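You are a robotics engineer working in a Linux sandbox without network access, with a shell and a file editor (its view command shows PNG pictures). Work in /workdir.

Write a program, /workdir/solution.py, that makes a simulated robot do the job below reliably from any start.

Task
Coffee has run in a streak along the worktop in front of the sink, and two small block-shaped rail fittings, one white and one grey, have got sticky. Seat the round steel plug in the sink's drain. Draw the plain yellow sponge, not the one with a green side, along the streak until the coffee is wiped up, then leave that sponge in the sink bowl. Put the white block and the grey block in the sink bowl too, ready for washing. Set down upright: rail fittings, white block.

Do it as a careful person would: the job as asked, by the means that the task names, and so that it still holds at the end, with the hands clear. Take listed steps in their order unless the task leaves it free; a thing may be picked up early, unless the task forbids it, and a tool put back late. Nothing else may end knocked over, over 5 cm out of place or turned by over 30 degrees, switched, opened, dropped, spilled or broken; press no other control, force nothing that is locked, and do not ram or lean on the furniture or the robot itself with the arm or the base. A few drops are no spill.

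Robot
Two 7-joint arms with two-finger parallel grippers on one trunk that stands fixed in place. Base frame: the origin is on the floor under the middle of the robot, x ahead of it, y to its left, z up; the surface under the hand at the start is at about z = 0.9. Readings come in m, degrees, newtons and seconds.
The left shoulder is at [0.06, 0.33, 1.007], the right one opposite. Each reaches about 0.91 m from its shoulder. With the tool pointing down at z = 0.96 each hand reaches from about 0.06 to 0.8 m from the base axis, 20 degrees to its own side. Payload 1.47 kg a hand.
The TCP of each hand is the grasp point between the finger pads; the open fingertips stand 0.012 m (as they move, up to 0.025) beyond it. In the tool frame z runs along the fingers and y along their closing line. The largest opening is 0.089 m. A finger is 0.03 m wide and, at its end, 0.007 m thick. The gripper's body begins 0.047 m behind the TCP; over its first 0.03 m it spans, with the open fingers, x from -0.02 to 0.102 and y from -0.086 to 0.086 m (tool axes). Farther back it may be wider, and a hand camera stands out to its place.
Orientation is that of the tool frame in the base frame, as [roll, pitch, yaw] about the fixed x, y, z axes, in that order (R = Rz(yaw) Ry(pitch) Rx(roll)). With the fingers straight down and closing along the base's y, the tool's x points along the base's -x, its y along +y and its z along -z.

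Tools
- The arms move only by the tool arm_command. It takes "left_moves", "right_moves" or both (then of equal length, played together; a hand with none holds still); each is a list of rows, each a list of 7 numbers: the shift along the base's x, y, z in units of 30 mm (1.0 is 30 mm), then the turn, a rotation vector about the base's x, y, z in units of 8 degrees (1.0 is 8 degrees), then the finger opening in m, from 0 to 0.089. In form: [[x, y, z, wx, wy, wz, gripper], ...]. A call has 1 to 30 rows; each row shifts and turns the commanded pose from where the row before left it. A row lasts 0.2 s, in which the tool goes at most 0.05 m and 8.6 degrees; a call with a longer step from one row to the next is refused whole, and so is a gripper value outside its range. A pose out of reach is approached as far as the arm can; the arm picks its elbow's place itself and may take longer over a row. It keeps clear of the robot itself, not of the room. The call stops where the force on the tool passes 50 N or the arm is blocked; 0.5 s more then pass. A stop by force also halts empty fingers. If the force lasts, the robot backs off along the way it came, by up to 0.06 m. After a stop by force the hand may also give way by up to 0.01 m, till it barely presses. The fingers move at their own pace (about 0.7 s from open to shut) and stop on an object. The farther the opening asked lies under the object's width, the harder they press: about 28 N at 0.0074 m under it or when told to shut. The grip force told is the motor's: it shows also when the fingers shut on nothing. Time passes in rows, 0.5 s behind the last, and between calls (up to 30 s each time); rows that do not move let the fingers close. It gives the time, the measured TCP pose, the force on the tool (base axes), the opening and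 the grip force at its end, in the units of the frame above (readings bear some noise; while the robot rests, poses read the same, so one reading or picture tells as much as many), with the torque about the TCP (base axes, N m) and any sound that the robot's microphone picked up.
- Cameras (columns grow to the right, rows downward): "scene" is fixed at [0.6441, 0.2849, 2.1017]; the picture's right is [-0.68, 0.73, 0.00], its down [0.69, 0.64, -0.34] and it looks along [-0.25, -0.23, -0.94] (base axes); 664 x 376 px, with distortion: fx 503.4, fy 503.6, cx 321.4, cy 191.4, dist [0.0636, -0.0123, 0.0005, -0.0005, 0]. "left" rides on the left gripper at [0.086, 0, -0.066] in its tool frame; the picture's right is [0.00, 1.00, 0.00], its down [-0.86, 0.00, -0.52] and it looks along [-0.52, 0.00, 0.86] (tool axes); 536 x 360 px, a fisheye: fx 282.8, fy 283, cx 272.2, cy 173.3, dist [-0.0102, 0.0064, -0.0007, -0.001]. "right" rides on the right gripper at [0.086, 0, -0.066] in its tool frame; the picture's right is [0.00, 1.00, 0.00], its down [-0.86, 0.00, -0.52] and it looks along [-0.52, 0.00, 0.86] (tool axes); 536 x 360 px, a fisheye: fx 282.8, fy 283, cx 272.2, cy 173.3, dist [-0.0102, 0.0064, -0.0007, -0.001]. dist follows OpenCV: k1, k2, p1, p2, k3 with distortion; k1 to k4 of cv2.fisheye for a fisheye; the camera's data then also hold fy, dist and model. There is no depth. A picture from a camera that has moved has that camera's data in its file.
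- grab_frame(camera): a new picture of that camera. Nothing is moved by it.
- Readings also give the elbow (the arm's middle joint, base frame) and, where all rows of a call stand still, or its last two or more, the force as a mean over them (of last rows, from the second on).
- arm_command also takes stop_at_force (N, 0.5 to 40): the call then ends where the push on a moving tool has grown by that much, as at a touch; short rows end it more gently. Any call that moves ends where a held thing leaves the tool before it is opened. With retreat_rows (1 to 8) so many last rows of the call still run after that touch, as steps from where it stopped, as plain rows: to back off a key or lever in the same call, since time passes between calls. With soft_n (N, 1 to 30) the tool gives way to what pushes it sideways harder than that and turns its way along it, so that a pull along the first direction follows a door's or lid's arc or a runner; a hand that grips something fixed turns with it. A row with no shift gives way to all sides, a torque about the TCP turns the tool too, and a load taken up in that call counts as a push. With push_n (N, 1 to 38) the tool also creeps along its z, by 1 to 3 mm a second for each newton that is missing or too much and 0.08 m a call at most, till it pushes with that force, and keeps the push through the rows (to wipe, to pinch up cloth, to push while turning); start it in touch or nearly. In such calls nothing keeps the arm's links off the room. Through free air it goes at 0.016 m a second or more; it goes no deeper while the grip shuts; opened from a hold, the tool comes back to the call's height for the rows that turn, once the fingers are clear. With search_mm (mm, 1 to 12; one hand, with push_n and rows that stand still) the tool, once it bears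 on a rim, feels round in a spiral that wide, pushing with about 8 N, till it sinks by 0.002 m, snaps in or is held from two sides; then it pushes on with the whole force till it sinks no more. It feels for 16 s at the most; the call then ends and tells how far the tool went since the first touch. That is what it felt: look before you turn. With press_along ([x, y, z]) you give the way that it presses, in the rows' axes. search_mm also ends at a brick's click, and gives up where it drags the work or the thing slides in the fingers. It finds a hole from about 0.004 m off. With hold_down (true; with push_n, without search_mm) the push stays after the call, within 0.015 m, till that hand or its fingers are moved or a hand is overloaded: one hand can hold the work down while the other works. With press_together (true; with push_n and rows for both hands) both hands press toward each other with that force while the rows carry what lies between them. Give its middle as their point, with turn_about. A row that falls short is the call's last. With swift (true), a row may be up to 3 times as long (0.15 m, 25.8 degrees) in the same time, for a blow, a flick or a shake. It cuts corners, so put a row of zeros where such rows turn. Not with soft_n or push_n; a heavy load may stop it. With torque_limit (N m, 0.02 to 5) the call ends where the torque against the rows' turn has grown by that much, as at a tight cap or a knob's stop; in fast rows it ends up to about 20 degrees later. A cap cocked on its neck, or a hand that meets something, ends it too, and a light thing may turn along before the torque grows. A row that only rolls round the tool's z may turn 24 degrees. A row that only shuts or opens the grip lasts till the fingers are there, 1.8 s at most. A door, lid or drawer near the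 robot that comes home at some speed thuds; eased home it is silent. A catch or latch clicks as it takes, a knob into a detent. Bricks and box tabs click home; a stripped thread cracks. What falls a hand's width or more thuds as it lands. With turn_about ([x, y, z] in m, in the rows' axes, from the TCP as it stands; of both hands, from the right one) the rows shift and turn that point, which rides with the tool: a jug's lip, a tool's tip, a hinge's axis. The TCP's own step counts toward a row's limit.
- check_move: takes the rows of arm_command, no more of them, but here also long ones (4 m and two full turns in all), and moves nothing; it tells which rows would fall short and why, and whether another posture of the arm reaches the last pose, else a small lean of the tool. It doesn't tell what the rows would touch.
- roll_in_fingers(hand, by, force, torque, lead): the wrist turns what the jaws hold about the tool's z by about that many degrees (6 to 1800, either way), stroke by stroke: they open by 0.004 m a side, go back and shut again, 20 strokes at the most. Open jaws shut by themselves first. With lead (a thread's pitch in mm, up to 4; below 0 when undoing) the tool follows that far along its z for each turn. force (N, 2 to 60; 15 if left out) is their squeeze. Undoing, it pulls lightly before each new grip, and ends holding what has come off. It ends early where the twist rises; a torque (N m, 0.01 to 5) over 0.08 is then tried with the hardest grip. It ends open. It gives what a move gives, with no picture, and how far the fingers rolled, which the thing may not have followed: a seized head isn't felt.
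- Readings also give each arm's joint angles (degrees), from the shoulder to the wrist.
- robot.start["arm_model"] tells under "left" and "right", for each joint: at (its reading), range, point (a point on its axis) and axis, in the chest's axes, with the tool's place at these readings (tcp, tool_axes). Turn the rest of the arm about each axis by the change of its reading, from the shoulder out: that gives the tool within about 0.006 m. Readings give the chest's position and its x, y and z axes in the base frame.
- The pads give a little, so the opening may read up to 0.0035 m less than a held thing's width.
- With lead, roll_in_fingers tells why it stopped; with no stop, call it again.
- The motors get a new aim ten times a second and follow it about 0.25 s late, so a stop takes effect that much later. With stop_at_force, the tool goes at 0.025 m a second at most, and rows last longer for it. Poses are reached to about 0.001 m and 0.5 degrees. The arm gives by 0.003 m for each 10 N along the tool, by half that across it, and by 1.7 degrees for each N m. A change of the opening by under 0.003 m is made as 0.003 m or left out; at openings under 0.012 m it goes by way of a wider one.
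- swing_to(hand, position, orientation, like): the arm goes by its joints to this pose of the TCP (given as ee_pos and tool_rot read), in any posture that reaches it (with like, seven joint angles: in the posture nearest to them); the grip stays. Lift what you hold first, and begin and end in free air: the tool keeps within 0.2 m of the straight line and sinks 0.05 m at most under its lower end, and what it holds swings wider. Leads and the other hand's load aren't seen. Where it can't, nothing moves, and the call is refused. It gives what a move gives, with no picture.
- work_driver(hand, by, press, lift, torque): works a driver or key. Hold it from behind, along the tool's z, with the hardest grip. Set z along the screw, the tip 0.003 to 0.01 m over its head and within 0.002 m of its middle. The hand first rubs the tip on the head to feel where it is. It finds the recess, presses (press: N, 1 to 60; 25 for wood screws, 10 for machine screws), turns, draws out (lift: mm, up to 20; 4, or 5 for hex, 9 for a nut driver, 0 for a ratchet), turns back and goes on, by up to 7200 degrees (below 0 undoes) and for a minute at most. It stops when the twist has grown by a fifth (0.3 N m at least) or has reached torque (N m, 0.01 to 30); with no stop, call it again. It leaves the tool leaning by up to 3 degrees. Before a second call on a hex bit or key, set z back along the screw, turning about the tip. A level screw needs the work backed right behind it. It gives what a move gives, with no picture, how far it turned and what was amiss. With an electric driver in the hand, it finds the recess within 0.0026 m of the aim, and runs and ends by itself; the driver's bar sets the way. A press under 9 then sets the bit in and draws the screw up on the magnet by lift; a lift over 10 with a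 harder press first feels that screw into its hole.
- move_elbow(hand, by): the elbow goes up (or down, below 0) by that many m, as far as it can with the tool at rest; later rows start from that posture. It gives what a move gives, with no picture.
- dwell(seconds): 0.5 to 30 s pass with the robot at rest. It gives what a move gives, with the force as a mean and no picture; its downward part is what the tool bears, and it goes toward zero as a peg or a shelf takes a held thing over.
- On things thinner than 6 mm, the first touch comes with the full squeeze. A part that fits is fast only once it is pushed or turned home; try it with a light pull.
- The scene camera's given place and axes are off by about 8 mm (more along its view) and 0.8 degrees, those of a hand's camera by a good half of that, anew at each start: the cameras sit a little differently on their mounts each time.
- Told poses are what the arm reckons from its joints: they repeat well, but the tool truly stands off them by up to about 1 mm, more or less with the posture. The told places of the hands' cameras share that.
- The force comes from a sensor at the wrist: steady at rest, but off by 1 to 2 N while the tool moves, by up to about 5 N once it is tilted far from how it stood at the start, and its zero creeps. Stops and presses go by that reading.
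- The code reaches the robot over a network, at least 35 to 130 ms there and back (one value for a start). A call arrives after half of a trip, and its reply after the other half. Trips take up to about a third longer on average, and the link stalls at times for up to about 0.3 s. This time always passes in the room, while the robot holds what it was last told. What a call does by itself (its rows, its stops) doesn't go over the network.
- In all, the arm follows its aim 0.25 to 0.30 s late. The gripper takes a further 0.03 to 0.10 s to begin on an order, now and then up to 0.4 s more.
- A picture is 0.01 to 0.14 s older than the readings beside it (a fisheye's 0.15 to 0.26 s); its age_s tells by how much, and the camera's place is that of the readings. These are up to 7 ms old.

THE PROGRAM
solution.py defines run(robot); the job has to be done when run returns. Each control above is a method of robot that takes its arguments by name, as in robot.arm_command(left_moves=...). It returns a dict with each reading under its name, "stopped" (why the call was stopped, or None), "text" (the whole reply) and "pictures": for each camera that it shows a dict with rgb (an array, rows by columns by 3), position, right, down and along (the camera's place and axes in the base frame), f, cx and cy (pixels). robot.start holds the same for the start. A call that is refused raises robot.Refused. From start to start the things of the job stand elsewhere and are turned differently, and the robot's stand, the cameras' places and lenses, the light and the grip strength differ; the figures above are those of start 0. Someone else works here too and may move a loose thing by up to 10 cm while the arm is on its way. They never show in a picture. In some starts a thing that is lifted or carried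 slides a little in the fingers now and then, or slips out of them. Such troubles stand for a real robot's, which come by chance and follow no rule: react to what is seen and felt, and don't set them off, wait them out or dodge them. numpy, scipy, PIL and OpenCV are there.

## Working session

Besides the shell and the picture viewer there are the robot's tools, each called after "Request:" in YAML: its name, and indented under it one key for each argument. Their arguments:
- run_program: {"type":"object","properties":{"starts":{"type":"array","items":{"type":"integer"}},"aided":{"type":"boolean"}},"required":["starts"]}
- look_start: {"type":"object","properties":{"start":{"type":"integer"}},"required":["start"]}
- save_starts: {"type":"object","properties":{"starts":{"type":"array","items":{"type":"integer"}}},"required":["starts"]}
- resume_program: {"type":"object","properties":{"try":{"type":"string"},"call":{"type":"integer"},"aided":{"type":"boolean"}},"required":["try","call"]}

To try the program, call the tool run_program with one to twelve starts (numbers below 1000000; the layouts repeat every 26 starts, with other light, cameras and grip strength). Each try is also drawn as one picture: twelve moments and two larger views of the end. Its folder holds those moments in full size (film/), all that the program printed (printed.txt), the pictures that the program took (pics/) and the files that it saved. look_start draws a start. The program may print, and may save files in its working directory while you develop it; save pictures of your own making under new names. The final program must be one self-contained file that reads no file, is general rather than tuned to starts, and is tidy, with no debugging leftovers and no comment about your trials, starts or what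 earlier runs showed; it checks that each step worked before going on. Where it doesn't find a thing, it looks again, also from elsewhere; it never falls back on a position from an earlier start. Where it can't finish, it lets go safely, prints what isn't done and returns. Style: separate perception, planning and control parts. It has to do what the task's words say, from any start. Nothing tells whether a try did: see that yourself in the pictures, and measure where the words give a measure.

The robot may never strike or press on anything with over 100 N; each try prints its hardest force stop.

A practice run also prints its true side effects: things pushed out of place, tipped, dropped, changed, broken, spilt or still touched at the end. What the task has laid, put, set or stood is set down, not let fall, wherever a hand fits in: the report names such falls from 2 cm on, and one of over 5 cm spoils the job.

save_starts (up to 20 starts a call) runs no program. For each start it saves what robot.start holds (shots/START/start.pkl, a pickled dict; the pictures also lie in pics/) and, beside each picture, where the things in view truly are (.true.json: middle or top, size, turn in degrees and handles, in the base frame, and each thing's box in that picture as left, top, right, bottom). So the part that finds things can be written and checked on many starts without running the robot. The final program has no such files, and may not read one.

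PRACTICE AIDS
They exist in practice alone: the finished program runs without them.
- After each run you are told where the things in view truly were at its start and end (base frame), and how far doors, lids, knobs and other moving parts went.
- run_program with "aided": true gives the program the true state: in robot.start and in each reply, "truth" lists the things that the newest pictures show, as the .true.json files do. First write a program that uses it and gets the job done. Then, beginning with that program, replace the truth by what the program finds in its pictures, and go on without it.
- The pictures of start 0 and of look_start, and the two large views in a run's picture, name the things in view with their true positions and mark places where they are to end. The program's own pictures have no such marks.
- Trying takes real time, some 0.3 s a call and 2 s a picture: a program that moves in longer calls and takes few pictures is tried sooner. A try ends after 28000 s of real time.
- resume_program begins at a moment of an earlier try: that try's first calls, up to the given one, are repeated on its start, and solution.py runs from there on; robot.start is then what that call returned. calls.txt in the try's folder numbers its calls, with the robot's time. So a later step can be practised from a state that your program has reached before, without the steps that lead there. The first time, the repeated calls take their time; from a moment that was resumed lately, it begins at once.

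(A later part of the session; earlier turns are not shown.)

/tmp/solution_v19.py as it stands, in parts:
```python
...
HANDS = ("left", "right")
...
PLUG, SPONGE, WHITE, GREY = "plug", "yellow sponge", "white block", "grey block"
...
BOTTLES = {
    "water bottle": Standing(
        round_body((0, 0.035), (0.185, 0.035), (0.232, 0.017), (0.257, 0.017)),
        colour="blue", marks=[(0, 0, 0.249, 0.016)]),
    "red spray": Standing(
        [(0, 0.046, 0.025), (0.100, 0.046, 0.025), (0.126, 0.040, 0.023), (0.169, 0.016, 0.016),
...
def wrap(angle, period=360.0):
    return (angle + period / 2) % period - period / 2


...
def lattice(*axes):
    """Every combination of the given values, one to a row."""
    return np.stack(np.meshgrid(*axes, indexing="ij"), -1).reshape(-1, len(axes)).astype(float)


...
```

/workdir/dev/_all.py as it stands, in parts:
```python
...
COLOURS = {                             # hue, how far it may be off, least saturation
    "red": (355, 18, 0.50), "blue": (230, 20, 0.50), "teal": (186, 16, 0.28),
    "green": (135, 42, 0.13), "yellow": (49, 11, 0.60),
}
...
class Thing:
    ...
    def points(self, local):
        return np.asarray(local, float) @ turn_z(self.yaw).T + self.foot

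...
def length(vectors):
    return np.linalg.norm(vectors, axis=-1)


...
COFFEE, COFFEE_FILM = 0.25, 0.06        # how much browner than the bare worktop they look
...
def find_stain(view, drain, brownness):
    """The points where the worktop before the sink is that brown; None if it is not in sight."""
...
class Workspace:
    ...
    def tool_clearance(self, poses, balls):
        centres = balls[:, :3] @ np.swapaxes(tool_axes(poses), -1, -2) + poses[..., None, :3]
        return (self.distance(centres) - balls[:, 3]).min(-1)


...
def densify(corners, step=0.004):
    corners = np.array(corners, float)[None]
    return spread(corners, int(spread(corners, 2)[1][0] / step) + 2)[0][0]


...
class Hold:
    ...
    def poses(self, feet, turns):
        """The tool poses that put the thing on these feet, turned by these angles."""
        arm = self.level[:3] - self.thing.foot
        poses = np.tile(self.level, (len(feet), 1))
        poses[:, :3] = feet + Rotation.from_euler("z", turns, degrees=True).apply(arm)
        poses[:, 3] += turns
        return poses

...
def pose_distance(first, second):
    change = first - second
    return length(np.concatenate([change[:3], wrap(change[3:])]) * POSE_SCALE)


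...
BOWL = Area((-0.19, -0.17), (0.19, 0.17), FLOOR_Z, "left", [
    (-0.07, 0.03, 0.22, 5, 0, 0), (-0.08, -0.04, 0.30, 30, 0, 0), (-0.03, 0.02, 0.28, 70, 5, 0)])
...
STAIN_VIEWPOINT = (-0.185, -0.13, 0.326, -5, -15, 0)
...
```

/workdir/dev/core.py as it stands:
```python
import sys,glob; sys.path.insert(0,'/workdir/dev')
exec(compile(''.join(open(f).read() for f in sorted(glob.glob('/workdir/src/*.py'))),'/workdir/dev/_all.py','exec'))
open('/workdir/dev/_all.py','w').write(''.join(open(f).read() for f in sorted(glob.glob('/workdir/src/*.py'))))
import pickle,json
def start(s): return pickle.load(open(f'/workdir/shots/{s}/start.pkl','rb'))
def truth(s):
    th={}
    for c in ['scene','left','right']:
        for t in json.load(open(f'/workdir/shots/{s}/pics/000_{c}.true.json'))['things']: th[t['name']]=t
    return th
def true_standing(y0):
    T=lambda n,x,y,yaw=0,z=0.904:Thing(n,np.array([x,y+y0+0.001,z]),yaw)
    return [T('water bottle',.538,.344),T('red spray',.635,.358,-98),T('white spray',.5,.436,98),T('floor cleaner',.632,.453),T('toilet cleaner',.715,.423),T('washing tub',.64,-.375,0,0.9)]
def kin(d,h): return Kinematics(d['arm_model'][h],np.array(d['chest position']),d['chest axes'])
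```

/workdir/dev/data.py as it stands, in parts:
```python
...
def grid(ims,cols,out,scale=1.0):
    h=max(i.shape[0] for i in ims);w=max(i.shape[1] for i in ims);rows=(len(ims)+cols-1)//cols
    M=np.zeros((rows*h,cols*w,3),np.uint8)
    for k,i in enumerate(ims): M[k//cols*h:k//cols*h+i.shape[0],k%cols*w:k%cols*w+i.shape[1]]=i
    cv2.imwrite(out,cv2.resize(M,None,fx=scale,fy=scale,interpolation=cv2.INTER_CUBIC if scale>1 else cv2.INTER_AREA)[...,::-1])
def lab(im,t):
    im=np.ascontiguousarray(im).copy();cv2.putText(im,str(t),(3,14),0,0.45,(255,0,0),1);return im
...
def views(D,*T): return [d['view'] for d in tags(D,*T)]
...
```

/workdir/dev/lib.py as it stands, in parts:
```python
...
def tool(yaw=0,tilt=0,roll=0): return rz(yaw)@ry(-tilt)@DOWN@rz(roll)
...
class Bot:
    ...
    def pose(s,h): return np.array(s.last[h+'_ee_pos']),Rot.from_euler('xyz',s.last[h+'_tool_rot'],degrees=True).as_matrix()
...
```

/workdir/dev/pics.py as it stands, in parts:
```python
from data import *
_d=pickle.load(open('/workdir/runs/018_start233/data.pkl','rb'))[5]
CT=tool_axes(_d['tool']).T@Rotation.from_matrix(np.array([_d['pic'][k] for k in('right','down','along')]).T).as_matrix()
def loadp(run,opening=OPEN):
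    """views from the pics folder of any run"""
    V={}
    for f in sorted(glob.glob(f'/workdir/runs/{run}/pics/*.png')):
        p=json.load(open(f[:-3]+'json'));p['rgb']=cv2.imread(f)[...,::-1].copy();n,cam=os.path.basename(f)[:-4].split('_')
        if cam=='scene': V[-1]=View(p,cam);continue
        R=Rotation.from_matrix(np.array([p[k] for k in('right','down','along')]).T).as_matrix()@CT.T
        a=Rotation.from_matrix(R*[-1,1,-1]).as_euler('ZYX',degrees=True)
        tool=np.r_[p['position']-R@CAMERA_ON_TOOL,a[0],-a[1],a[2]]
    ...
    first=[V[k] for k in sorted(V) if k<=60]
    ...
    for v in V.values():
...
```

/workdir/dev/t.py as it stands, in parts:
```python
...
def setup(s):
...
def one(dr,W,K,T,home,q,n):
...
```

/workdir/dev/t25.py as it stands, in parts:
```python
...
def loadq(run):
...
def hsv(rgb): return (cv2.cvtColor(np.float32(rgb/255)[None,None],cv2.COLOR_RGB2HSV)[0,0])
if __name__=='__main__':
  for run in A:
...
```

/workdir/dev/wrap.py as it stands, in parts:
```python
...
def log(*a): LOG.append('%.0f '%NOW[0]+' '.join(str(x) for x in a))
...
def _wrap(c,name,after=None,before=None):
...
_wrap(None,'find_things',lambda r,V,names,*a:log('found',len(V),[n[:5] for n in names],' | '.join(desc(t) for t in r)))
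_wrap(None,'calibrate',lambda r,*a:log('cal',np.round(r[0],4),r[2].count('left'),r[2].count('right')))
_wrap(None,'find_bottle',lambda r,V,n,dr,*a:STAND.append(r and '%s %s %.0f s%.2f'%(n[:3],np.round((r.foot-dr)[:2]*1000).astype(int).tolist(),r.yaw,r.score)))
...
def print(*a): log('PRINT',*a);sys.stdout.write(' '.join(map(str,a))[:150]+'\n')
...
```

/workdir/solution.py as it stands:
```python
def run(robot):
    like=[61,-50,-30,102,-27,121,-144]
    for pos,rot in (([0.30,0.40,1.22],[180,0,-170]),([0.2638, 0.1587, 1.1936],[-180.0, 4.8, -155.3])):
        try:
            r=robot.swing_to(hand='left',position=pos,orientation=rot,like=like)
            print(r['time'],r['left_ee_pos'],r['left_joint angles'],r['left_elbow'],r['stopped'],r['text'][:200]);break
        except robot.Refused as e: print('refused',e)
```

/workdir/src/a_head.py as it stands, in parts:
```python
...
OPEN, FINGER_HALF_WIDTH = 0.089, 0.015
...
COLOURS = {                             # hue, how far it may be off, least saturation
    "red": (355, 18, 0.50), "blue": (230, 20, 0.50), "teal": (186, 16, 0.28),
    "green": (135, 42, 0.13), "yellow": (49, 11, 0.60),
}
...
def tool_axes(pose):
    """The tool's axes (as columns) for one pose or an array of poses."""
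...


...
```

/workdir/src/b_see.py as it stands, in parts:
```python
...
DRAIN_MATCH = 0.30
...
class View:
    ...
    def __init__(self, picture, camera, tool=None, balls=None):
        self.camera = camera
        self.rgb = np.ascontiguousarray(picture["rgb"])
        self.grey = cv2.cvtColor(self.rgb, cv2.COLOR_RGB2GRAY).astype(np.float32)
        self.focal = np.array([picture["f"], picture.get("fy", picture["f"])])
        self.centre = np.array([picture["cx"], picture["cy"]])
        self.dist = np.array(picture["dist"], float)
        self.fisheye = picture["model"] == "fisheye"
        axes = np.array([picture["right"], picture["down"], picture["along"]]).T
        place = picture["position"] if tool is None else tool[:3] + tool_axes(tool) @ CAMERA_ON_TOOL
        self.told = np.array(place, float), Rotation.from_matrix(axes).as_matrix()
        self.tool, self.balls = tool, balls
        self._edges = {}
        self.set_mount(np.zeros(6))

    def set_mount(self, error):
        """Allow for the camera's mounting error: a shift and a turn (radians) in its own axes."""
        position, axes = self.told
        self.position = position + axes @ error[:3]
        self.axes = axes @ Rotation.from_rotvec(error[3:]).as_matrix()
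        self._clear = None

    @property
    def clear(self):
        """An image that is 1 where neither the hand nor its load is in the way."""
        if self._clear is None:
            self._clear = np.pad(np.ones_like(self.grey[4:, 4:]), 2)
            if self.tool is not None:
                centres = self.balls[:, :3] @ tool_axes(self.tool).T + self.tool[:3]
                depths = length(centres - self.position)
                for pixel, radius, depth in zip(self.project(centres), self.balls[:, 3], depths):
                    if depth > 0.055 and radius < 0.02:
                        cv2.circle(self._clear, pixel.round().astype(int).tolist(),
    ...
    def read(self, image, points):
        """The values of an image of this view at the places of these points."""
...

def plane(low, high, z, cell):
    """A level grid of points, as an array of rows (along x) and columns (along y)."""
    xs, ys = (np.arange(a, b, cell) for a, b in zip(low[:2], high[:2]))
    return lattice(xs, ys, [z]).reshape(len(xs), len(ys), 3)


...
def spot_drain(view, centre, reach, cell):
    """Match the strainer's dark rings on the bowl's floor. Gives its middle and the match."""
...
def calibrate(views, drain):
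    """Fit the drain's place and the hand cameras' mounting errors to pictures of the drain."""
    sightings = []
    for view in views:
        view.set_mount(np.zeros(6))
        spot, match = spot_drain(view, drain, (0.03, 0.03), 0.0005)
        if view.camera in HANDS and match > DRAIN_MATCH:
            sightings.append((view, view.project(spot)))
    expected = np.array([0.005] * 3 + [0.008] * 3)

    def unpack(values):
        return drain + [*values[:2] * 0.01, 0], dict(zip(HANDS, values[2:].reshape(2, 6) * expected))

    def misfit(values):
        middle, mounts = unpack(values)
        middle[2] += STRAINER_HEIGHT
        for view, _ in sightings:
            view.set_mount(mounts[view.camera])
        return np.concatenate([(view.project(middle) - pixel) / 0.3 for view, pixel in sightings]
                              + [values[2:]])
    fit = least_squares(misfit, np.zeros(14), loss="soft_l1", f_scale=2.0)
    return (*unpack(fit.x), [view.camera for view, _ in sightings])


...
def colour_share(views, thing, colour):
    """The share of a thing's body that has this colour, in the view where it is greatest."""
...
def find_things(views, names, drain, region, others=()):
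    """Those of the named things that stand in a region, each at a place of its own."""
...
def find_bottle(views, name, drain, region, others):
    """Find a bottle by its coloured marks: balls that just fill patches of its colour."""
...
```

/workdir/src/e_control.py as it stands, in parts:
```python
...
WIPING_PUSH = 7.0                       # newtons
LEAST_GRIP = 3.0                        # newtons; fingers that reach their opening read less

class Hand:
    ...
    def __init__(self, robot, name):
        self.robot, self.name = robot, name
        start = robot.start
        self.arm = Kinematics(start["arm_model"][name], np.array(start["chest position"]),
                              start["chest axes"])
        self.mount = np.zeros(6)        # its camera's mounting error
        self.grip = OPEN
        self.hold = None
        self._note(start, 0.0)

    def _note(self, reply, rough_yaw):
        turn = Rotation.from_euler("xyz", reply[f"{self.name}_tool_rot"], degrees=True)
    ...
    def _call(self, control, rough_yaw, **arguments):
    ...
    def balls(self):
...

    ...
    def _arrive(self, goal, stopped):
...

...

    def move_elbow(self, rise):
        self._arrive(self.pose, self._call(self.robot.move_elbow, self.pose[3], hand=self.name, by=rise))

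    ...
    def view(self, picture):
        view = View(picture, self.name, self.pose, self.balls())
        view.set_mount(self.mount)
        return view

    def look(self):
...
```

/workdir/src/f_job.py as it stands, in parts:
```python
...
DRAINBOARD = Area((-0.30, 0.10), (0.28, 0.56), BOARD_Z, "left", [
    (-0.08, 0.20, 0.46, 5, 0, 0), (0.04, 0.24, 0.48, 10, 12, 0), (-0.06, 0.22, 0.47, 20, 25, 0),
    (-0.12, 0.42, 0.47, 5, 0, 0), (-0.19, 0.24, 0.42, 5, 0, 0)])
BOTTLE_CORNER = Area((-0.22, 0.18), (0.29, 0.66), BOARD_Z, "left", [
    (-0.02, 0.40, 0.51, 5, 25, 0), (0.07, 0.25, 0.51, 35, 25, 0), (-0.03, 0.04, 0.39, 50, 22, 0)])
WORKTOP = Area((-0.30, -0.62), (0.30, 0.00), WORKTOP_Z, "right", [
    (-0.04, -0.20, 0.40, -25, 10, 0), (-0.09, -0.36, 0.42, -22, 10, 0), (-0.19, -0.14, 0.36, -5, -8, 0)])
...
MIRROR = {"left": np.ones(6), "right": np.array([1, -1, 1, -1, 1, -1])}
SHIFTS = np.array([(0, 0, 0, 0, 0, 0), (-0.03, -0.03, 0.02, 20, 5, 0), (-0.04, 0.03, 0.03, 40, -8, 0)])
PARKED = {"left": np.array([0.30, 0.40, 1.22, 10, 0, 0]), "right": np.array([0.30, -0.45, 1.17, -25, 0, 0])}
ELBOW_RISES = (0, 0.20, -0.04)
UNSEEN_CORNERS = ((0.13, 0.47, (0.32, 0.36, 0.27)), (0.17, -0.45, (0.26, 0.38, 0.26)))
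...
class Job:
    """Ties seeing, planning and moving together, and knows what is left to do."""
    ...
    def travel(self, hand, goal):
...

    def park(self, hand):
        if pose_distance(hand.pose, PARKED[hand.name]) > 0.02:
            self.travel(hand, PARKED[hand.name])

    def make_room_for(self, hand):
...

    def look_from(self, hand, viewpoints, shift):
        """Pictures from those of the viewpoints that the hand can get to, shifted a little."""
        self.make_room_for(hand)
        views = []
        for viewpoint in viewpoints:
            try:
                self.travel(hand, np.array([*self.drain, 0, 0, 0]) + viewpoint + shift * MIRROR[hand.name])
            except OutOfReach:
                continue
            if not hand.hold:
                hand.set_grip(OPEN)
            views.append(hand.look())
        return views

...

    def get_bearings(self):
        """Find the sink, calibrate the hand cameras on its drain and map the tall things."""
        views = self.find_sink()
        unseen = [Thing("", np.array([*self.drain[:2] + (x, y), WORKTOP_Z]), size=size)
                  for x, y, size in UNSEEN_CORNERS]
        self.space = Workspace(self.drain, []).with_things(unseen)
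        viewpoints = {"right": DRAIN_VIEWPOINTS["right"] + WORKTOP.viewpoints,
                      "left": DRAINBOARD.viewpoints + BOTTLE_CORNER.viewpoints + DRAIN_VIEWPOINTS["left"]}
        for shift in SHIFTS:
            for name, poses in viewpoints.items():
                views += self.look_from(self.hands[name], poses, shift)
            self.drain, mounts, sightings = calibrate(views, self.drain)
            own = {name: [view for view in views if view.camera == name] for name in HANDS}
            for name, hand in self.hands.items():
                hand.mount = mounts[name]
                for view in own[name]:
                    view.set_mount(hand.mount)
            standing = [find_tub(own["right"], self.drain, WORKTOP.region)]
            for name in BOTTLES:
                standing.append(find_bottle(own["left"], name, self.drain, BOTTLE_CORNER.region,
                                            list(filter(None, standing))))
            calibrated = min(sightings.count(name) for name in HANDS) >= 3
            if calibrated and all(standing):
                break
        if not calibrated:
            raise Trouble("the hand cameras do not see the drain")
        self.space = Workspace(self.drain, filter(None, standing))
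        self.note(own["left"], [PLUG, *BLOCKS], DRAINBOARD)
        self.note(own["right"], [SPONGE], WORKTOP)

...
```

Request:
resume_program:
  try: "020_start265"
  call: 348

```text
start 265: the program ran to its end; ended at 515 s after 1 calls; force stops 0; side effects: none; picture: runs/022_start265/film.png
truly, at the start (base frame, m): sink plug middle [0.345, 0.178, 0.912], turned -90.0 degrees; sink drain top [0.485, -0.051, 0.754], turned -90.0 degrees; yellow sponge middle [0.44, -0.34, 0.916]; sink bowl top [0.485, -0.051, 0.754], turned -90.0 degrees; rail bracket middle [0.45, 0.262, 0.926], turned -138.0 degrees; rail end block middle [0.641, 0.166, 0.927], turned 151.0 degrees; lid middle [0.538, 0.294, 1.153], turned -76.0 degrees; ironing water bottle middle [0.538, 0.294, 1.031], turned -76.0 degrees; limescale spray trigger middle [0.495, 0.422, 1.129], turned to -0.0 degrees (shut 0.0, open 24.0); white edging strip middle [0.288, 0.267, 0.906], turned -75.0 degrees; degreaser spray trigger middle [0.631, 0.277, 1.099], turned to -0.0 degrees (shut 0.0, open 24.0); white edging strip middle [0.335, 0.308, 0.906], turned -66.0 degrees; limescale spray middle [0.5, 0.386, 1.036], turned -82.0 degrees; white edging strip middle [0.365, 0.371, 0.906], turned -67.0 degrees; nail brush middle [0.26, -0.34, 0.917], turned -75.0 degrees; degreaser spray middle [0.635, 0.308, 1.018], turned 82.0 degrees
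truly, at the end (base frame, m): sink plug middle [0.487, -0.051, 0.762], turned -90.0 degrees; sink drain top [0.485, -0.051, 0.754], turned -90.0 degrees; yellow sponge middle [0.405, -0.114, 0.77]; sink bowl top [0.485, -0.051, 0.754], turned -90.0 degrees; rail bracket middle [0.585, -0.052, 0.776], turned 178.0 degrees; rail end block middle [0.641, 0.166, 0.927], turned 151.0 degrees; limescale spray trigger middle [0.495, 0.422, 1.129], turned to -0.0 degrees (shut 0.0, open 24.0); lid middle [0.538, 0.294, 1.153], turned -76.0 degrees; sponge middle [0.3, -0.55, 0.916]; nail brush middle [0.26, -0.34, 0.917], turned -75.0 degrees; limescale spray middle [0.5, 0.386, 1.036], turned -82.0 degrees; white edging strip middle [0.365, 0.371, 0.906], turned -67.0 degrees; white edging strip middle [0.335, 0.308, 0.906], turned -66.0 degrees; ironing water bottle middle [0.538, 0.294, 1.031], turned -76.0 degrees; white edging strip middle [0.288, 0.267, 0.906], turned -75.0 degrees; crank washer crank middle [0.64, -0.451, 1.057], turned to 0.0 degrees (shut 0.0, open 360.0)
truly, parts that move: limescale spray trigger turns from 0 (shut) to 24 (open) degrees: -0 at the start, -0 to -0 on the way, -0 at the end; degreaser spray trigger turns from 0 (shut) to 24 (open) degrees: -0 at the start, -0 to -0 on the way, -0 at the end; crank washer crank turns from 0 (shut) to 360 (open) degrees: 0 at the start, 0 to 0 on the way, 0 at the end
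514.8 [0.2999, 0.4, 1.22] [60.7, -50.5, -29.8, 102.0, -26.5, 121.4, -144.0] [-0.0139, 0.5151, 1.2288] None time: 514.8
left_ee_pos: [0.2999, 0.4, 1.22]
left_tool_rot: [-179.8, 0.0, -170.0]
left_force: [-0.5, -0.6, -0.4]
left_torque: [0.1, -0.08, 0.01]
left_opening: 0.0884
left_finger_force: 0.2
left_joint
```

```bash
cd /workdir; cp /tmp/solution_v19.py solution.py; python3 - <<'E'
def sub(p,*pairs):
    s=open(p).read()
    for a,b in pairs:
        assert s.count(a)==1,(p,a,s.count(a));s=s.replace(a,b)
    open(p,'w').write(s)
sub('src/b_see.py',
('''        self.rgb = np.ascontiguousarray(picture["rgb"])
''','''        self.rgb = self.raw = np.ascontiguousarray(picture["rgb"])
'''),
('''    @property
    def clear(self):
''','''    def set_cast(self, cast):
        """Take the camera's colour cast out of the picture."""
        self.rgb = np.clip(self.raw / cast + 0.5, 0, 255).astype(np.uint8)
        self._edges = {}

    @property
    def clear(self):
'''),
('''    """Fit the drain's place and the hand cameras' mounting errors to pictures of the drain."""
''','''    """Fit the drain's place and the hand cameras' mounting errors to pictures of the drain.

    Also gives the views that show it."""
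'''),
('''    return (*unpack(fit.x), [view.camera for view, _ in sightings])
''','''    return (*unpack(fit.x), [view for view, _ in sightings])


def colour_cast(views, drain):
    """The shares of red, green and blue with which one camera shows the bowl's grey floor."""
    floor = drain + lattice(np.linspace(-0.09, 0.09, 19), np.linspace(-0.07, 0.07, 15), [0])
    pixels = np.array([pixel for view in views
                       for pixel in view.read(view.raw, floor)[view.read(view.clear, floor) > 0.99]
                       if 40 < pixel.min() and pixel.max() < 240])
    return np.median(pixels / pixels.mean(1, keepdims=True), axis=0) if len(pixels) else np.ones(3)
'''))
sub('src/e_control.py',
('''        self.mount = np.zeros(6)        # its camera's mounting error
''','''        self.mount, self.cast = np.zeros(6), np.ones(3)     # its camera's mounting error and colour cast
'''),
('''        view.set_mount(self.mount)
''','''        view.set_mount(self.mount)
        view.set_cast(self.cast)
'''))
sub('src/f_job.py',
('''            self.drain, mounts, sightings = calibrate(views, self.drain)
            own = {name: [view for view in views if view.camera == name] for name in HANDS}
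            for name, hand in self.hands.items():
                hand.mount = mounts[name]
                for view in own[name]:
                    view.set_mount(hand.mount)
''','''            calibrated = self.calibrate_cameras(views)
            own = {name: taken_by(views, name) for name in HANDS}
'''),
('''            calibrated = min(sightings.count(name) for name in HANDS) >= 3
''',''),
('''    def get_bearings(self):
''','''    def calibrate_cameras(self, views):
        """Correct the drain's place, the hand cameras and these views. Tells whether they sufficed."""
        self.drain, mounts, sightings = calibrate(views, self.drain)
        for name, hand in self.hands.items():
            hand.mount, hand.cast = mounts[name], colour_cast(taken_by(sightings, name), self.drain)
            for view in taken_by(views, name):
                view.set_mount(hand.mount)
                view.set_cast(hand.cast)
        return all(len(taken_by(sightings, name)) >= 3 for name in HANDS)

    def get_bearings(self):
'''))
sub('src/b_see.py',
('''def plane(low, high, z, cell):
''','''def taken_by(views, camera):
    return [view for view in views if view.camera == camera]


def plane(low, high, z, cell):
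'''))
sub('dev/wrap.py',("r[2].count('left'),r[2].count('right')))","[len(taken_by(r[2],h)) for h in HANDS],[colour_cast(taken_by(r[2],h),r[0]).round(2).tolist() for h in HANDS]))"))
E
cd dev; cat > t26.py <<'E'
from t25 import *
def balanced(run):
    V,c=loadq(run);casts={}
    for h in HANDS:
        S=[v for k,v in V.items() if k<=60 and v.camera==h and spot_drain(v,c,(.01,.01),.001)[1]>DRAIN_MATCH]
        casts[h]=colour_cast(S,c)
        for v in taken_by(V.values(),h): v.set_cast(casts[h])
    return V,c,casts
def HSV(px): return cv2.cvtColor(np.float32(px/255).reshape(-1,1,3),cv2.COLOR_RGB2HSV)[:,0]
if __name__=='__main__':
  for run in list(A)[int(sys.argv[1])::2]:
    V,c,casts=balanced(run)
    own={h:[v for k,v in V.items() if k<=60 and v.camera==h] for h in HANDS}
    st=[]
    for nm in BOTTLES: st.append(find_bottle(own['left'],nm,c,BOTTLE_CORNER.region,list(filter(None,st))))
    sp=find_things(own['right'],[SPONGE],c,WORKTOP.region)
    print(run[9:],casts['left'].round(2),' '.join(s and '%s%s%.2f'%(s.name[:3],str(np.round((s.foot-c)[:2]*1000).astype(int)).replace('  ',' '),s.score) or 'NONE' for s in st),int(st[2].yaw) if st[2] else '',sp and '%.2f'%colour_share(own['right'],sp[0],'yellow'),flush=True)
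E
(OMP_NUM_THREADS=1 python3 t26.py 0 > /tmp/a.txt 2>&1 &  sleep 3; OMP_NUM_THREADS=1 python3 t26.py 1 > /tmp/b.txt 2>&1; wait); cat /tmp/a.txt /tmp/b.txt | sort
```

```text
106 [0.97 1.   1.03] wat[ 56 347]0.57 red[152 363]0.68 whi[ 19 431]0.49 flo[138 459]0.68 toi[233 425]0.75 78 1.00
107 [0.91 1.   1.09] wat[ 53 345]0.60 red[152 361]0.67 whi[ 17 435]0.60 flo[139 459]0.72 toi[230 424]0.77 88 1.00
109 [0.98 0.99 1.02] wat[ 50 345]0.62 red[151 362]0.69 whi[ 16 435]0.59 flo[137 459]0.72 toi[234 426]0.76 85 1.00
110 [0.96 0.99 1.05] wat[ 55 346]0.59 red[151 361]0.69 whi[ 17 432]0.58 flo[137 457]0.72 toi[233 425]0.76 86 1.00
111 [1.02 0.99 1.  ] wat[ 54 346]0.60 red[152 361]0.70 whi[ 18 431]0.55 flo[138 458]0.73 toi[229 423]0.77 84 1.00
115 [0.94 0.99 1.06] wat[ 55 347]0.61 red[151 361]0.69 whi[ 18 432]0.54 flo[135 456]0.69 toi[233 426]0.76 84 1.00
116 [0.96 1.   1.04] wat[ 55 345]0.60 red[152 360]0.68 whi[ 16 433]0.58 flo[137 455]0.72 toi[232 424]0.76 91 1.00
119 [0.93 1.01 1.06] wat[ 55 347]0.61 red[153 362]0.68 whi[ 17 431]0.55 flo[138 460]0.70 toi[232 426]0.77 80 1.00
124 [0.99 1.02 0.99] wat[ 54 346]0.60 red[150 362]0.68 whi[ 17 433]0.49 flo[136 458]0.58 toi[227 424]0.75 88 1.00
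126 [0.99 1.   1.01] wat[ 53 345]0.60 red[152 360]0.66 whi[ 18 433]0.58 flo[135 454]0.72 toi[230 424]0.77 87 1.00
127 [0.89 1.   1.1 ] wat[ 56 347]0.59 red[153 362]0.68 whi[ 17 436]0.62 flo[138 458]0.71 toi[233 424]0.76 92 1.00
129 [0.99 1.   1.01] wat[ 56 348]0.62 red[153 361]0.69 whi[ 18 433]0.57 flo[136 455]0.70 toi[233 425]0.77 86 1.00
151 [0.93 0.99 1.08] wat[ 56 348]0.61 red[153 361]0.68 whi[ 17 435]0.63 flo[138 459]0.68 toi[233 425]0.77 90 1.00
155 [0.96 1.   1.04] wat[ 55 346]0.58 red[152 361]0.67 whi[ 19 435]0.51 flo[138 458]0.67 toi[233 425]0.76 89 1.00
181 [0.96 1.   1.04] wat[ 55 347]0.59 red[152 360]0.69 whi[ 17 435]0.56 flo[137 457]0.64 toi[233 425]0.77 87 1.00
207 [0.98 1.   1.03] wat[ 54 345]0.59 red[152 362]0.70 whi[ 18 436]0.55 flo[137 457]0.70 toi[231 426]0.77 90 1.00
233 [0.94 1.   1.06] wat[ 57 348]0.62 red[153 362]0.65 whi[ 16 433]0.56 flo[137 459]0.63 toi[232 426]0.75 80 1.00
260 [0.97 1.   1.03] wat[ 52 343]0.61 red[150 360]0.65 whi[ 15 434]0.60 flo[136 453]0.54 toi[231 423]0.67 91 1.00
261 [0.94 1.   1.06] wat[ 56 348]0.60 red[153 361]0.70 whi[ 18 432]0.55 flo[139 459]0.65 toi[234 425]0.77 84 1.00
262 [0.98 1.   1.02] wat[ 55 349]0.63 red[152 360]0.66 whi[ 18 434]0.59 flo[139 459]0.66 toi[231 425]0.76 89 1.00
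263 [1.06 0.98 0.95] wat[ 55 347]0.59 red[152 362]0.66 whi[ 16 433]0.56 flo[135 456]0.69 toi[233 426]0.77 86 1.00
264 [0.98 1.   1.02] wat[ 55 347]0.70 red[152 361]0.69 whi[ 17 432]0.54 flo[138 459]0.67 toi[233 425]0.76 83 1.00
265 [1.05 0.97 0.97] wat[ 54 346]0.58 red[152 360]0.65 whi[ 18 434]0.41 flo[140 459]0.69 toi[234 425]0.77 78 1.00
266 [0.98 1.   1.01] wat[ 57 348]0.57 red[153 362]0.68 whi[ 18 433]0.49 flo[137 458]0.68 toi[234 426]0.75 86 1.00
267 [0.96 0.99 1.05] wat[ 55 349]0.59 red[152 362]0.65 whi[ 17 434]0.56 flo[138 459]0.65 toi[232 426]0.76 85 1.00
268 [0.97 0.99 1.03] wat[ 56 348]0.59 red[151 361]0.67 whi[ 16 434]0.58 flo[137 459]0.69 toi[233 426]0.76 83 1.00
269 [0.95 0.99 1.06] wat[ 55 347]0.59 red[152 362]0.71 whi[ 17 434]0.56 flo[135 456]0.67 toi[233 426]0.76 87 1.00
270 [0.93 1.02 1.05] wat[ 53 346]0.62 red[151 362]0.67 whi[ 18 434]0.55 flo[140 463]0.55 toi[229 425]0.75 87 1.00
271 [0.97 1.   1.03] wat[ 55 347]0.72 red[152 364]0.67 whi[ 17 432]0.57 flo[135 456]0.70 toi[228 425]0.75 83 1.00
272 [1.03 0.99 0.98] wat[ 54 350]0.53 red[151 362]0.70 whi[ 18 431]0.55 flo[137 457]0.68 toi[231 424]0.77 86 1.00
273 [0.94 1.   1.05] wat[ 50 346]0.61 red[151 362]0.65 whi[ 16 434]0.59 flo[143 464]0.60 toi[228 424]0.70 86 1.00
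```

```bash
cd /workdir/dev; cat > t27.py <<'E'
from t26 import *
import core
runs=['020_start265','011_start106','011_start124','020_start266','011_start127','020_start263','016_start155','020_start270']
data={r:balanced(r) for r in runs}
if sys.argv[1]=='0':
  for teal in ((186,16,.28),(186,16,.22),(186,20,.22),(186,20,.17),(190,24,.20),(182,20,.20)):
    core.COLOURS['teal']=teal;o=str(teal)
    for r,(V,c,_) in data.items():
        own=[v for k,v in V.items() if k<=60 and v.camera=='left']
        s=find_bottle(own,'white spray',c,BOTTLE_CORNER.region,[])
        o+=' | %s'%(s and '%d %d %d %.2f'%(*((s.foot-c)[:2]*1000),s.yaw,s.score))
    print(o,flush=True)
else:
  pc=lambda a:np.percentile(a,[2,50,98],axis=0).T.round(2).tolist()
  for r,(V,c,_) in data.items():
    ks=sorted(V);st=[k for k in ks if V[k].camera=='right' and length(V[k].tool[:3]-c-STAIN_VIEWPOINT[:3])<.01]
    v=V[st[0]];P=find_stain(v,c,COFFEE);H=HSV(v.read(v.rgb,P).astype(float))
    print(r,'coffee',len(P),pc(H[:,:2]),[len(find_stain(V[k],c,COFFEE_FILM)) for k in st[1:]])
    for h in HANDS:
        vs=[V[k] for k in ks if k>st[-1] and V[k].camera==h and V[k].tool[2]<1.07 and abs(V[k].tool[1]-c[1])<.06][:4]
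        f=find_things(vs,[SPONGE],c,BOWL.region)
        if not f: print('   ',h,'NONE');continue
        s=np.linspace(-.42,.42,7);pts=f[0].points(lattice(s,s,s+.5)*f[0].size)
        H=np.concatenate([HSV(v.read(v.rgb,pts)[v.read(v.clear,pts)>.99].astype(float)) for v in vs if v.read(v.clear,pts).mean()>.9])
        print('   ',h,'%.2f'%colour_share(vs,f[0],'yellow'),pc(H))
E
(OMP_NUM_THREADS=1 python3 t27.py 0 > /tmp/a.txt 2>&1 &  sleep 3; OMP_NUM_THREADS=1 python3 t27.py 1 > /tmp/b.txt 2>&1; wait); cat /tmp/a.txt /tmp/b.txt
```

```text
(186, 16, 0.28) | 18 433 78 0.41 | 18 430 78 0.49 | 17 433 88 0.49 | 17 433 86 0.49 | 17 436 92 0.62 | 16 433 86 0.56 | 18 434 89 0.51 | 17 433 87 0.55
(186, 16, 0.22) | 17 430 81 0.58 | 16 429 80 0.58 | 16 430 86 0.61 | 17 431 86 0.60 | 15 436 91 0.74 | 15 431 85 0.65 | 17 433 89 0.62 | 17 432 88 0.64
(186, 20, 0.22) | 17 430 81 0.58 | 16 429 80 0.58 | 16 430 86 0.61 | 17 431 86 0.60 | 15 436 91 0.74 | 15 431 85 0.65 | 17 433 89 0.62 | 17 432 88 0.64
(186, 20, 0.17) | 16 431 84 0.67 | 15 435 88 0.67 | 14 432 88 0.68 | 16 433 88 0.67 | 14 435 90 0.78 | 14 436 90 0.71 | 16 437 93 0.68 | 15 437 94 0.69
(190, 24, 0.2) | 17 431 82 0.61 | 16 432 86 0.63 | 16 430 88 0.64 | 17 431 86 0.63 | 14 435 90 0.75 | 15 434 86 0.68 | 17 433 87 0.65 | 17 432 87 0.66
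(182, 20, 0.2) | 17 431 82 0.61 | 16 432 86 0.63 | 16 430 88 0.64 | 17 431 86 0.63 | 14 435 90 0.75 | 15 434 86 0.68 | 17 433 87 0.65 | 17 432 87 0.66
020_start265 coffee 7423 [[20.0, 23.86, 27.84], [0.55, 0.69, 0.75]] [6226, 0, 0]
    left 1.00 [[42.66, 43.47, 44.35], [0.73, 0.75, 0.77], [0.42, 0.53, 0.56]]
    right 1.00 [[42.0, 43.28, 44.49], [0.73, 0.75, 0.82], [0.25, 0.44, 0.49]]
011_start106 coffee 7594 [[18.11, 22.92, 26.9], [0.52, 0.71, 0.79]] [6362, 0, 0]
    left 1.00 [[42.24, 43.64, 44.55], [0.67, 0.71, 0.74], [0.5, 0.69, 0.73]]
    right 1.00 [[41.68, 42.86, 43.73], [0.67, 0.72, 0.75], [0.49, 0.65, 0.7]]
011_start124 coffee 7637 [[19.13, 23.08, 27.35], [0.51, 0.7, 0.8]] [6279, 0, 0]
    left 1.00 [[41.48, 43.3, 45.0], [0.7, 0.73, 0.77], [0.4, 0.53, 0.55]]
    right 1.00 [[41.5, 42.86, 44.33], [0.69, 0.73, 0.78], [0.36, 0.55, 0.6]]
020_start266 coffee 7562 [[18.8, 23.45, 27.34], [0.51, 0.72, 0.79]] [5938, 8, 0, 0]
    left 1.00 [[42.44, 43.3, 44.19], [0.71, 0.74, 0.76], [0.45, 0.52, 0.57]]
    right 1.00 [[42.52, 43.37, 44.16], [0.7, 0.74, 0.76], [0.41, 0.56, 0.6]]
011_start127 coffee 7667 [[18.7, 22.5, 26.75], [0.46, 0.7, 0.78]] [5845, 0, 0]
    left 1.00 [[42.13, 43.36, 44.61], [0.68, 0.71, 0.75], [0.46, 0.63, 0.71]]
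    right 1.00 [[41.77, 43.03, 43.96], [0.68, 0.73, 0.76], [0.39, 0.55, 0.59]]
020_start263 coffee 7541 [[20.38, 23.7, 27.76], [0.53, 0.68, 0.75]] [6396, 0, 0]
    left 1.00 [[42.12, 43.49, 44.86], [0.71, 0.74, 0.77], [0.43, 0.56, 0.58]]
    right 1.00 [[42.47, 43.4, 44.29], [0.71, 0.74, 0.77], [0.39, 0.47, 0.53]]
016_start155 coffee 7597 [[18.75, 23.18, 27.21], [0.52, 0.71, 0.79]] [5810, 0, 0]
    left 1.00 [[42.0, 43.09, 44.16], [0.71, 0.73, 0.75], [0.47, 0.58, 0.62]]
    right 1.00 [[42.18, 43.3, 44.46], [0.7, 0.73, 0.77], [0.38, 0.56, 0.62]]
020_start270 coffee 7644 [[19.13, 23.08, 27.27], [0.54, 0.72, 0.8]] [5889, 0, 0]
    left 1.00 [[42.2, 43.08, 43.83], [0.69, 0.72, 0.74], [0.53, 0.62, 0.64]]
    right 1.00 [[42.17, 43.23, 44.35], [0.7, 0.74, 0.78], [0.39, 0.55, 0.62]]
```

```bash
cd /workdir; cat > dev/sub.py <<'E'
def sub(p,*pairs):
    s=open(p).read()
    for a,b in pairs:
        assert s.count(a)==1,(p,a,s.count(a));s=s.replace(a,b)
    open(p,'w').write(s)
E
python3 - <<'E'
import sys;sys.path.insert(0,'dev');from sub import sub
sub('src/a_head.py',('"teal": (186, 16, 0.28)','"teal": (186, 20, 0.17)'),('"yellow": (49, 11, 0.60)','"yellow": (45, 10, 0.60)'))
sub('src/e_control.py',
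('''LEAST_GRIP = 3.0 ''','''MOST_CREEP = 20.0                       # degrees that a joint may be off its usual angle
LEAST_GRIP = 3.0 '''),
('''        self._note(start, 0.0)
''','''        self._note(start, 0.0)
        self.first_pose = self.pose
'''),
('''    def move_elbow(self, rise):
''','''    def usual_posture(self, pose):
        """The joint angles with which the arm would reach a pose straight from its first one."""
        return self.arm.follow(self.arm.rest, densify([self.first_pose, pose], 0.01)[None])[0][0, -1]

    def has_crept(self):
        return np.degrees(np.abs(self.joints - self.usual_posture(self.pose)).max()) > MOST_CREEP

    def swing_to(self, pose):
        """Go by the joints through free air to a pose, and end in the usual posture for it."""
        orientation = Rotation.from_matrix(tool_axes(pose)).as_euler("xyz", degrees=True)
        self._arrive(pose, self._call(self.robot.swing_to, pose[3], hand=self.name,
                                      position=pose[:3].tolist(), orientation=orientation.tolist(),
                                      like=np.degrees(self.usual_posture(pose)).tolist()))

    def move_elbow(self, rise):
'''))
sub('src/f_job.py',
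('''        if pose_distance(hand.pose, PARKED[hand.name]) > 0.02:
            self.travel(hand, PARKED[hand.name])
''','''        parked = PARKED[hand.name]
        try:
            if pose_distance(hand.pose, parked) > 0.02:
                self.travel(hand, parked)
        except OutOfReach:              # in free air, only a joint at its stop can be in the way
            if self.space.tool_clearance(densify([hand.pose, parked]), hand.balls()).min() < FREE_AIR:
                raise
            hand.swing_to(parked)

    def unwind(self, hand):
        """Going to and fro lets the joints creep toward their stops. Undo that in good time."""
        if hand.has_crept():
            self.park(hand)
            hand.swing_to(PARKED[hand.name])
'''),
('''        self.make_room_for(hand)
        views = []
''','''        self.make_room_for(hand)
        self.unwind(hand)
        views = []
'''),
('''ELBOW_RISES =''','''FREE_AIR = 0.06
ELBOW_RISES ='''))
E
cd dev; cat > t28.py <<'E'
from t import *
import core
# the job's own motion logic on a model robot: random rounds of looking and reaching
class Fake(Hand):
    def __init__(s,K,name):
        s.arm,s.name,s.hold,s.opening,s.grip=K,name,None,OPEN,OPEN;s.joints=K.rest;s.pose=s.first_pose=np.r_[K.tcp,0,0,0];s.n=0;s.worst=99
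    def follow(s,r): s.joints,s.pose=r.joints,r.poses[-1];s.top=max(getattr(s,'top',0),np.degrees(s.joints[0]))
    def swing_to(s,p): s.n+=1;s.joints,s.pose=s.usual_posture(p),p;print(' swing',end='')
    def look(s): return 1
rng=np.random.default_rng(int(sys.argv[1]))
for s in (5,0,9)[int(sys.argv[1]):][:2]:
    dr,W,K,T,home,q=setup(s);J=Job.__new__(Job);J.drain,J.space,J.things=dr,W,{}
    J.hands={'left':Fake(K,'left'),'right':Fake(kin(start(s),'right'),'right')}
    for i in range(30):
        a=[DRAINBOARD,BOWL,BOWL,WORKTOP,BOTTLE_CORNER][rng.integers(5)];h=J.hands[a.hand if a is not BOWL or rng.random()<.7 else 'right']
        n=len(J.look_from(h,a.viewpoints*MIRROR[h.name] if a is BOWL else a.viewpoints,SHIFTS[rng.integers(3)]))
        print(' %s%d/%d:%.0f'%(h.name[0],n,len(a.viewpoints),np.degrees(h.joints[0])),end='',flush=True)
    print('\n',s,[(h.n,round(h.top)) for h in J.hands.values()])
E
(OMP_NUM_THREADS=1 python3 t28.py 0 > /tmp/a.txt 2>&1 &  sleep 3; OMP_NUM_THREADS=1 python3 t28.py 1 > /tmp/b.txt 2>&1; wait); cat /tmp/a.txt /tmp/b.txt
```

```text
 l3/3:69 l3/3:69 l5/5:67 l5/5:60 r3/3:49 r3/3:56 r3/3:60 r3/3:50 r3/3:59 l3/3:81 r3/3:44 swing l3/3:89 swing l5/5:63 l5/5:74 l5/5:77 l3/3:79 l5/5:78 l5/5:71 l3/3:80 r3/3:57 r3/3:46 l3/3:104 swing l2/3:64 r3/3:62 l3/3:101 swing l3/3:70 l3/3:71 r3/3:56 l5/5:70 l3/3:79
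 5 [(4, 108), (0, 62)]
 l3/3:66 l3/3:70 l3/3:69 r3/3:53 swing l5/5:60 r3/3:51 r3/3:59 l5/5:65 r3/3:61 l3/3:79 swing l2/3:52 r3/3:72 r3/3:69 l3/3:69 l3/3:83 r3/3:64 swing l3/3:71 l2/3:66 l3/3:83 r3/3:57 swing l5/5:57 r3/3:79 r3/3:78 swing r3/3:57 l5/5:67 l5/5:70 l3/3:71 r3/3:62 swing l5/5:57 l2/3:55
 0 [(5, 83), (1, 83)]
 r3/3:59 l5/5:60 l2/3:54 l3/3:55 l3/3:53 r3/3:68 l5/5:72 l2/3:63 l3/3:71 l3/3:91 swing l3/3:53 l5/5:60 l3/3:77 l3/3:77 r3/3:97 swing l5/5:60 swing r3/3:57 r3/3:52 l5/5:54 l3/3:64 r3/3:73 l3/3:75 l3/3:75 l3/3:76 r3/3:57 swing l3/3:67 l3/3:71 l3/3:72 r3/3:60 swing l3/3:61
 0 [(4, 91), (1, 103)]
 l3/3:51 r3/3:53 swing l2/3:47 l5/5:37 l3/3:39 r3/3:46 l3/3:65 l3/3:64 r3/3:74 swing r3/3:44 swing l2/3:47 l3/3:49 l3/3:56 l2/3:46 r3/3:49 l3/3:68 l3/3:66 l2/3:63 swing l2/3:47 l3/3:55 l5/5:54 l3/3:54 l3/3:59 r3/3:58 swing l2/3:47 l3/3:41 r3/3:97 l3/3:67 l2/3:62 swing r3/3:68
 9 [(4, 71), (2, 107)]
```

```bash
cd /workdir/dev; cat > t29.py <<'E'
from t26 import *
ims=[]
for run in ('020_start266','020_start270'):
    V,c,_=balanced(run);ks=[k for k in sorted(V) if k>140]
    print(run,[(k,np.round(V[k].tool[:3],2).tolist()) for k in ks if V[k].camera=='left' and V[k].tool[2]<1.1 and V[k].tool[1]-c[1]>.1])
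    E=[k for k in ks if V[k].camera=='left' and V[k].tool[2]<1.1 and V[k].tool[1]-c[1]>.1]
    ims+=[lab(V[k].rgb,run[-3:]+' %d'%k) for k in E]
    R=[k for k in ks if V[k].camera=='left' and V[k].tool[2]>1.15]
    for i in range(0,len(R),5):
        f=find_things([V[k] for k in R[i:i+5]],[WHITE,GREY],c,DRAINBOARD.region);print('  ',R[i:i+5],[(t.name,t.foot.round(3).tolist(),int(t.yaw),round(float(t.score),2)) for t in f])
grid(ims,3,'o.png',0.7)
E
sed -i 's/n.count(.left.),n.count(.right.)/len(n)/' t21.py data.py; OMP_NUM_THREADS=1 python3 t29.py; ls ../runs/020_start266/pics | grep png | tail -32 | tr '\n' ' '
```

```text
020_start266 [(184, [0.48, 0.2, 1.01]), (206, [0.53, 0.19, 1.0]), (249, [0.59, 0.19, 1.01])]
   [167, 170, 173, 177, 180] [('white block', [0.487, 0.2, 0.904], 39, 0.75), ('grey block', [0.628, 0.179, 0.904], 125, 0.79)]
   [189, 192, 195, 198, 202] [('white block', [0.569, 0.21, 0.904], 35, 0.76), ('grey block', [0.628, 0.179, 0.904], 127, 0.83)]
   [231, 235, 238, 241, 244] [('grey block', [0.628, 0.179, 0.904], 124, 0.8)]
020_start270 [(176, [0.43, 0.31, 1.01]), (219, [0.53, 0.23, 1.01]), (245, [0.61, 0.23, 1.01])]
   [159, 162, 165, 169, 172] [('white block', [0.449, 0.325, 0.904], 43, 0.69), ('grey block', [0.531, 0.254, 0.904], 170, 0.87)]
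   [202, 205, 208, 211, 215] [('grey block', [0.53, 0.254, 0.904], 169, 0.88)]
   [228, 231, 234, 237, 241] [('grey block', [0.619, 0.249, 0.904], 168, 0.8)]
135_right.png 144_right.png 151_right.png 156_right.png 159_right.png 162_right.png 167_left.png 170_left.png 173_left.png 177_left.png 180_left.png 184_left.png 189_left.png 192_left.png 195_left.png 198_left.png 202_left.png 206_left.png 218_left.png 222_left.png 225_left.png 228_left.png 231_left.png 235_left.png 238_left.png 241_left.png 244_left.png 249_left.png 260_left.png 265_left.png 269_left.png 272_left.png 
```

View /workdir/dev/o.png

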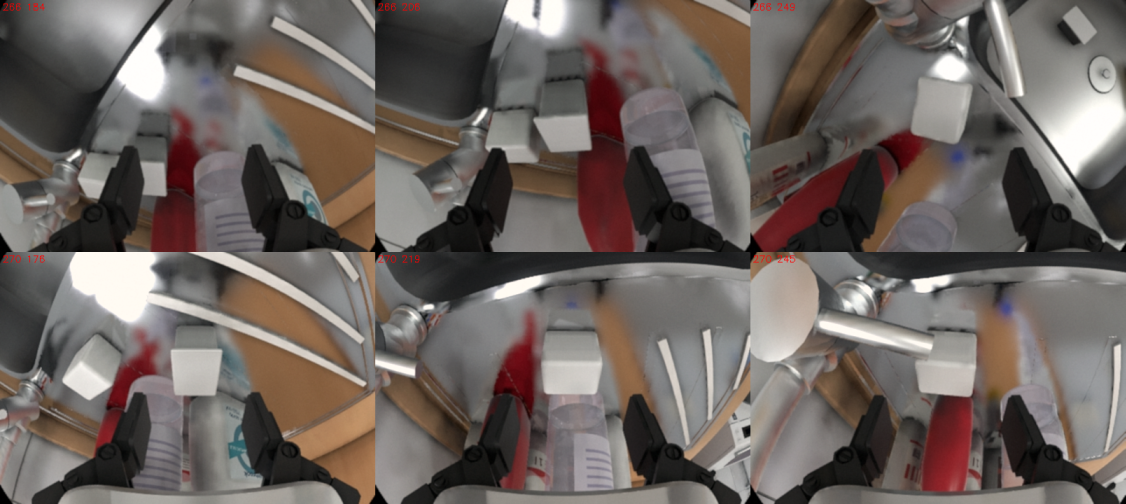

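```bash
cd /workdir; cat > dev/creep.py <<'E'

MOST_CREEP=4.0
_wrap(Hand,'swing_to',lambda r,h,p:log('  swung',h.name,np.degrees(h.joints).round().tolist(),bool(h.hold)),lambda h,p:log('  crept',np.degrees(h.joints).round().tolist()))
E
cat src/*.py dev/wrap.py dev/creep.py > solution.py; python3 -c "compile(open('solution.py').read(),'s','exec')"
```

```text
(no output)
```

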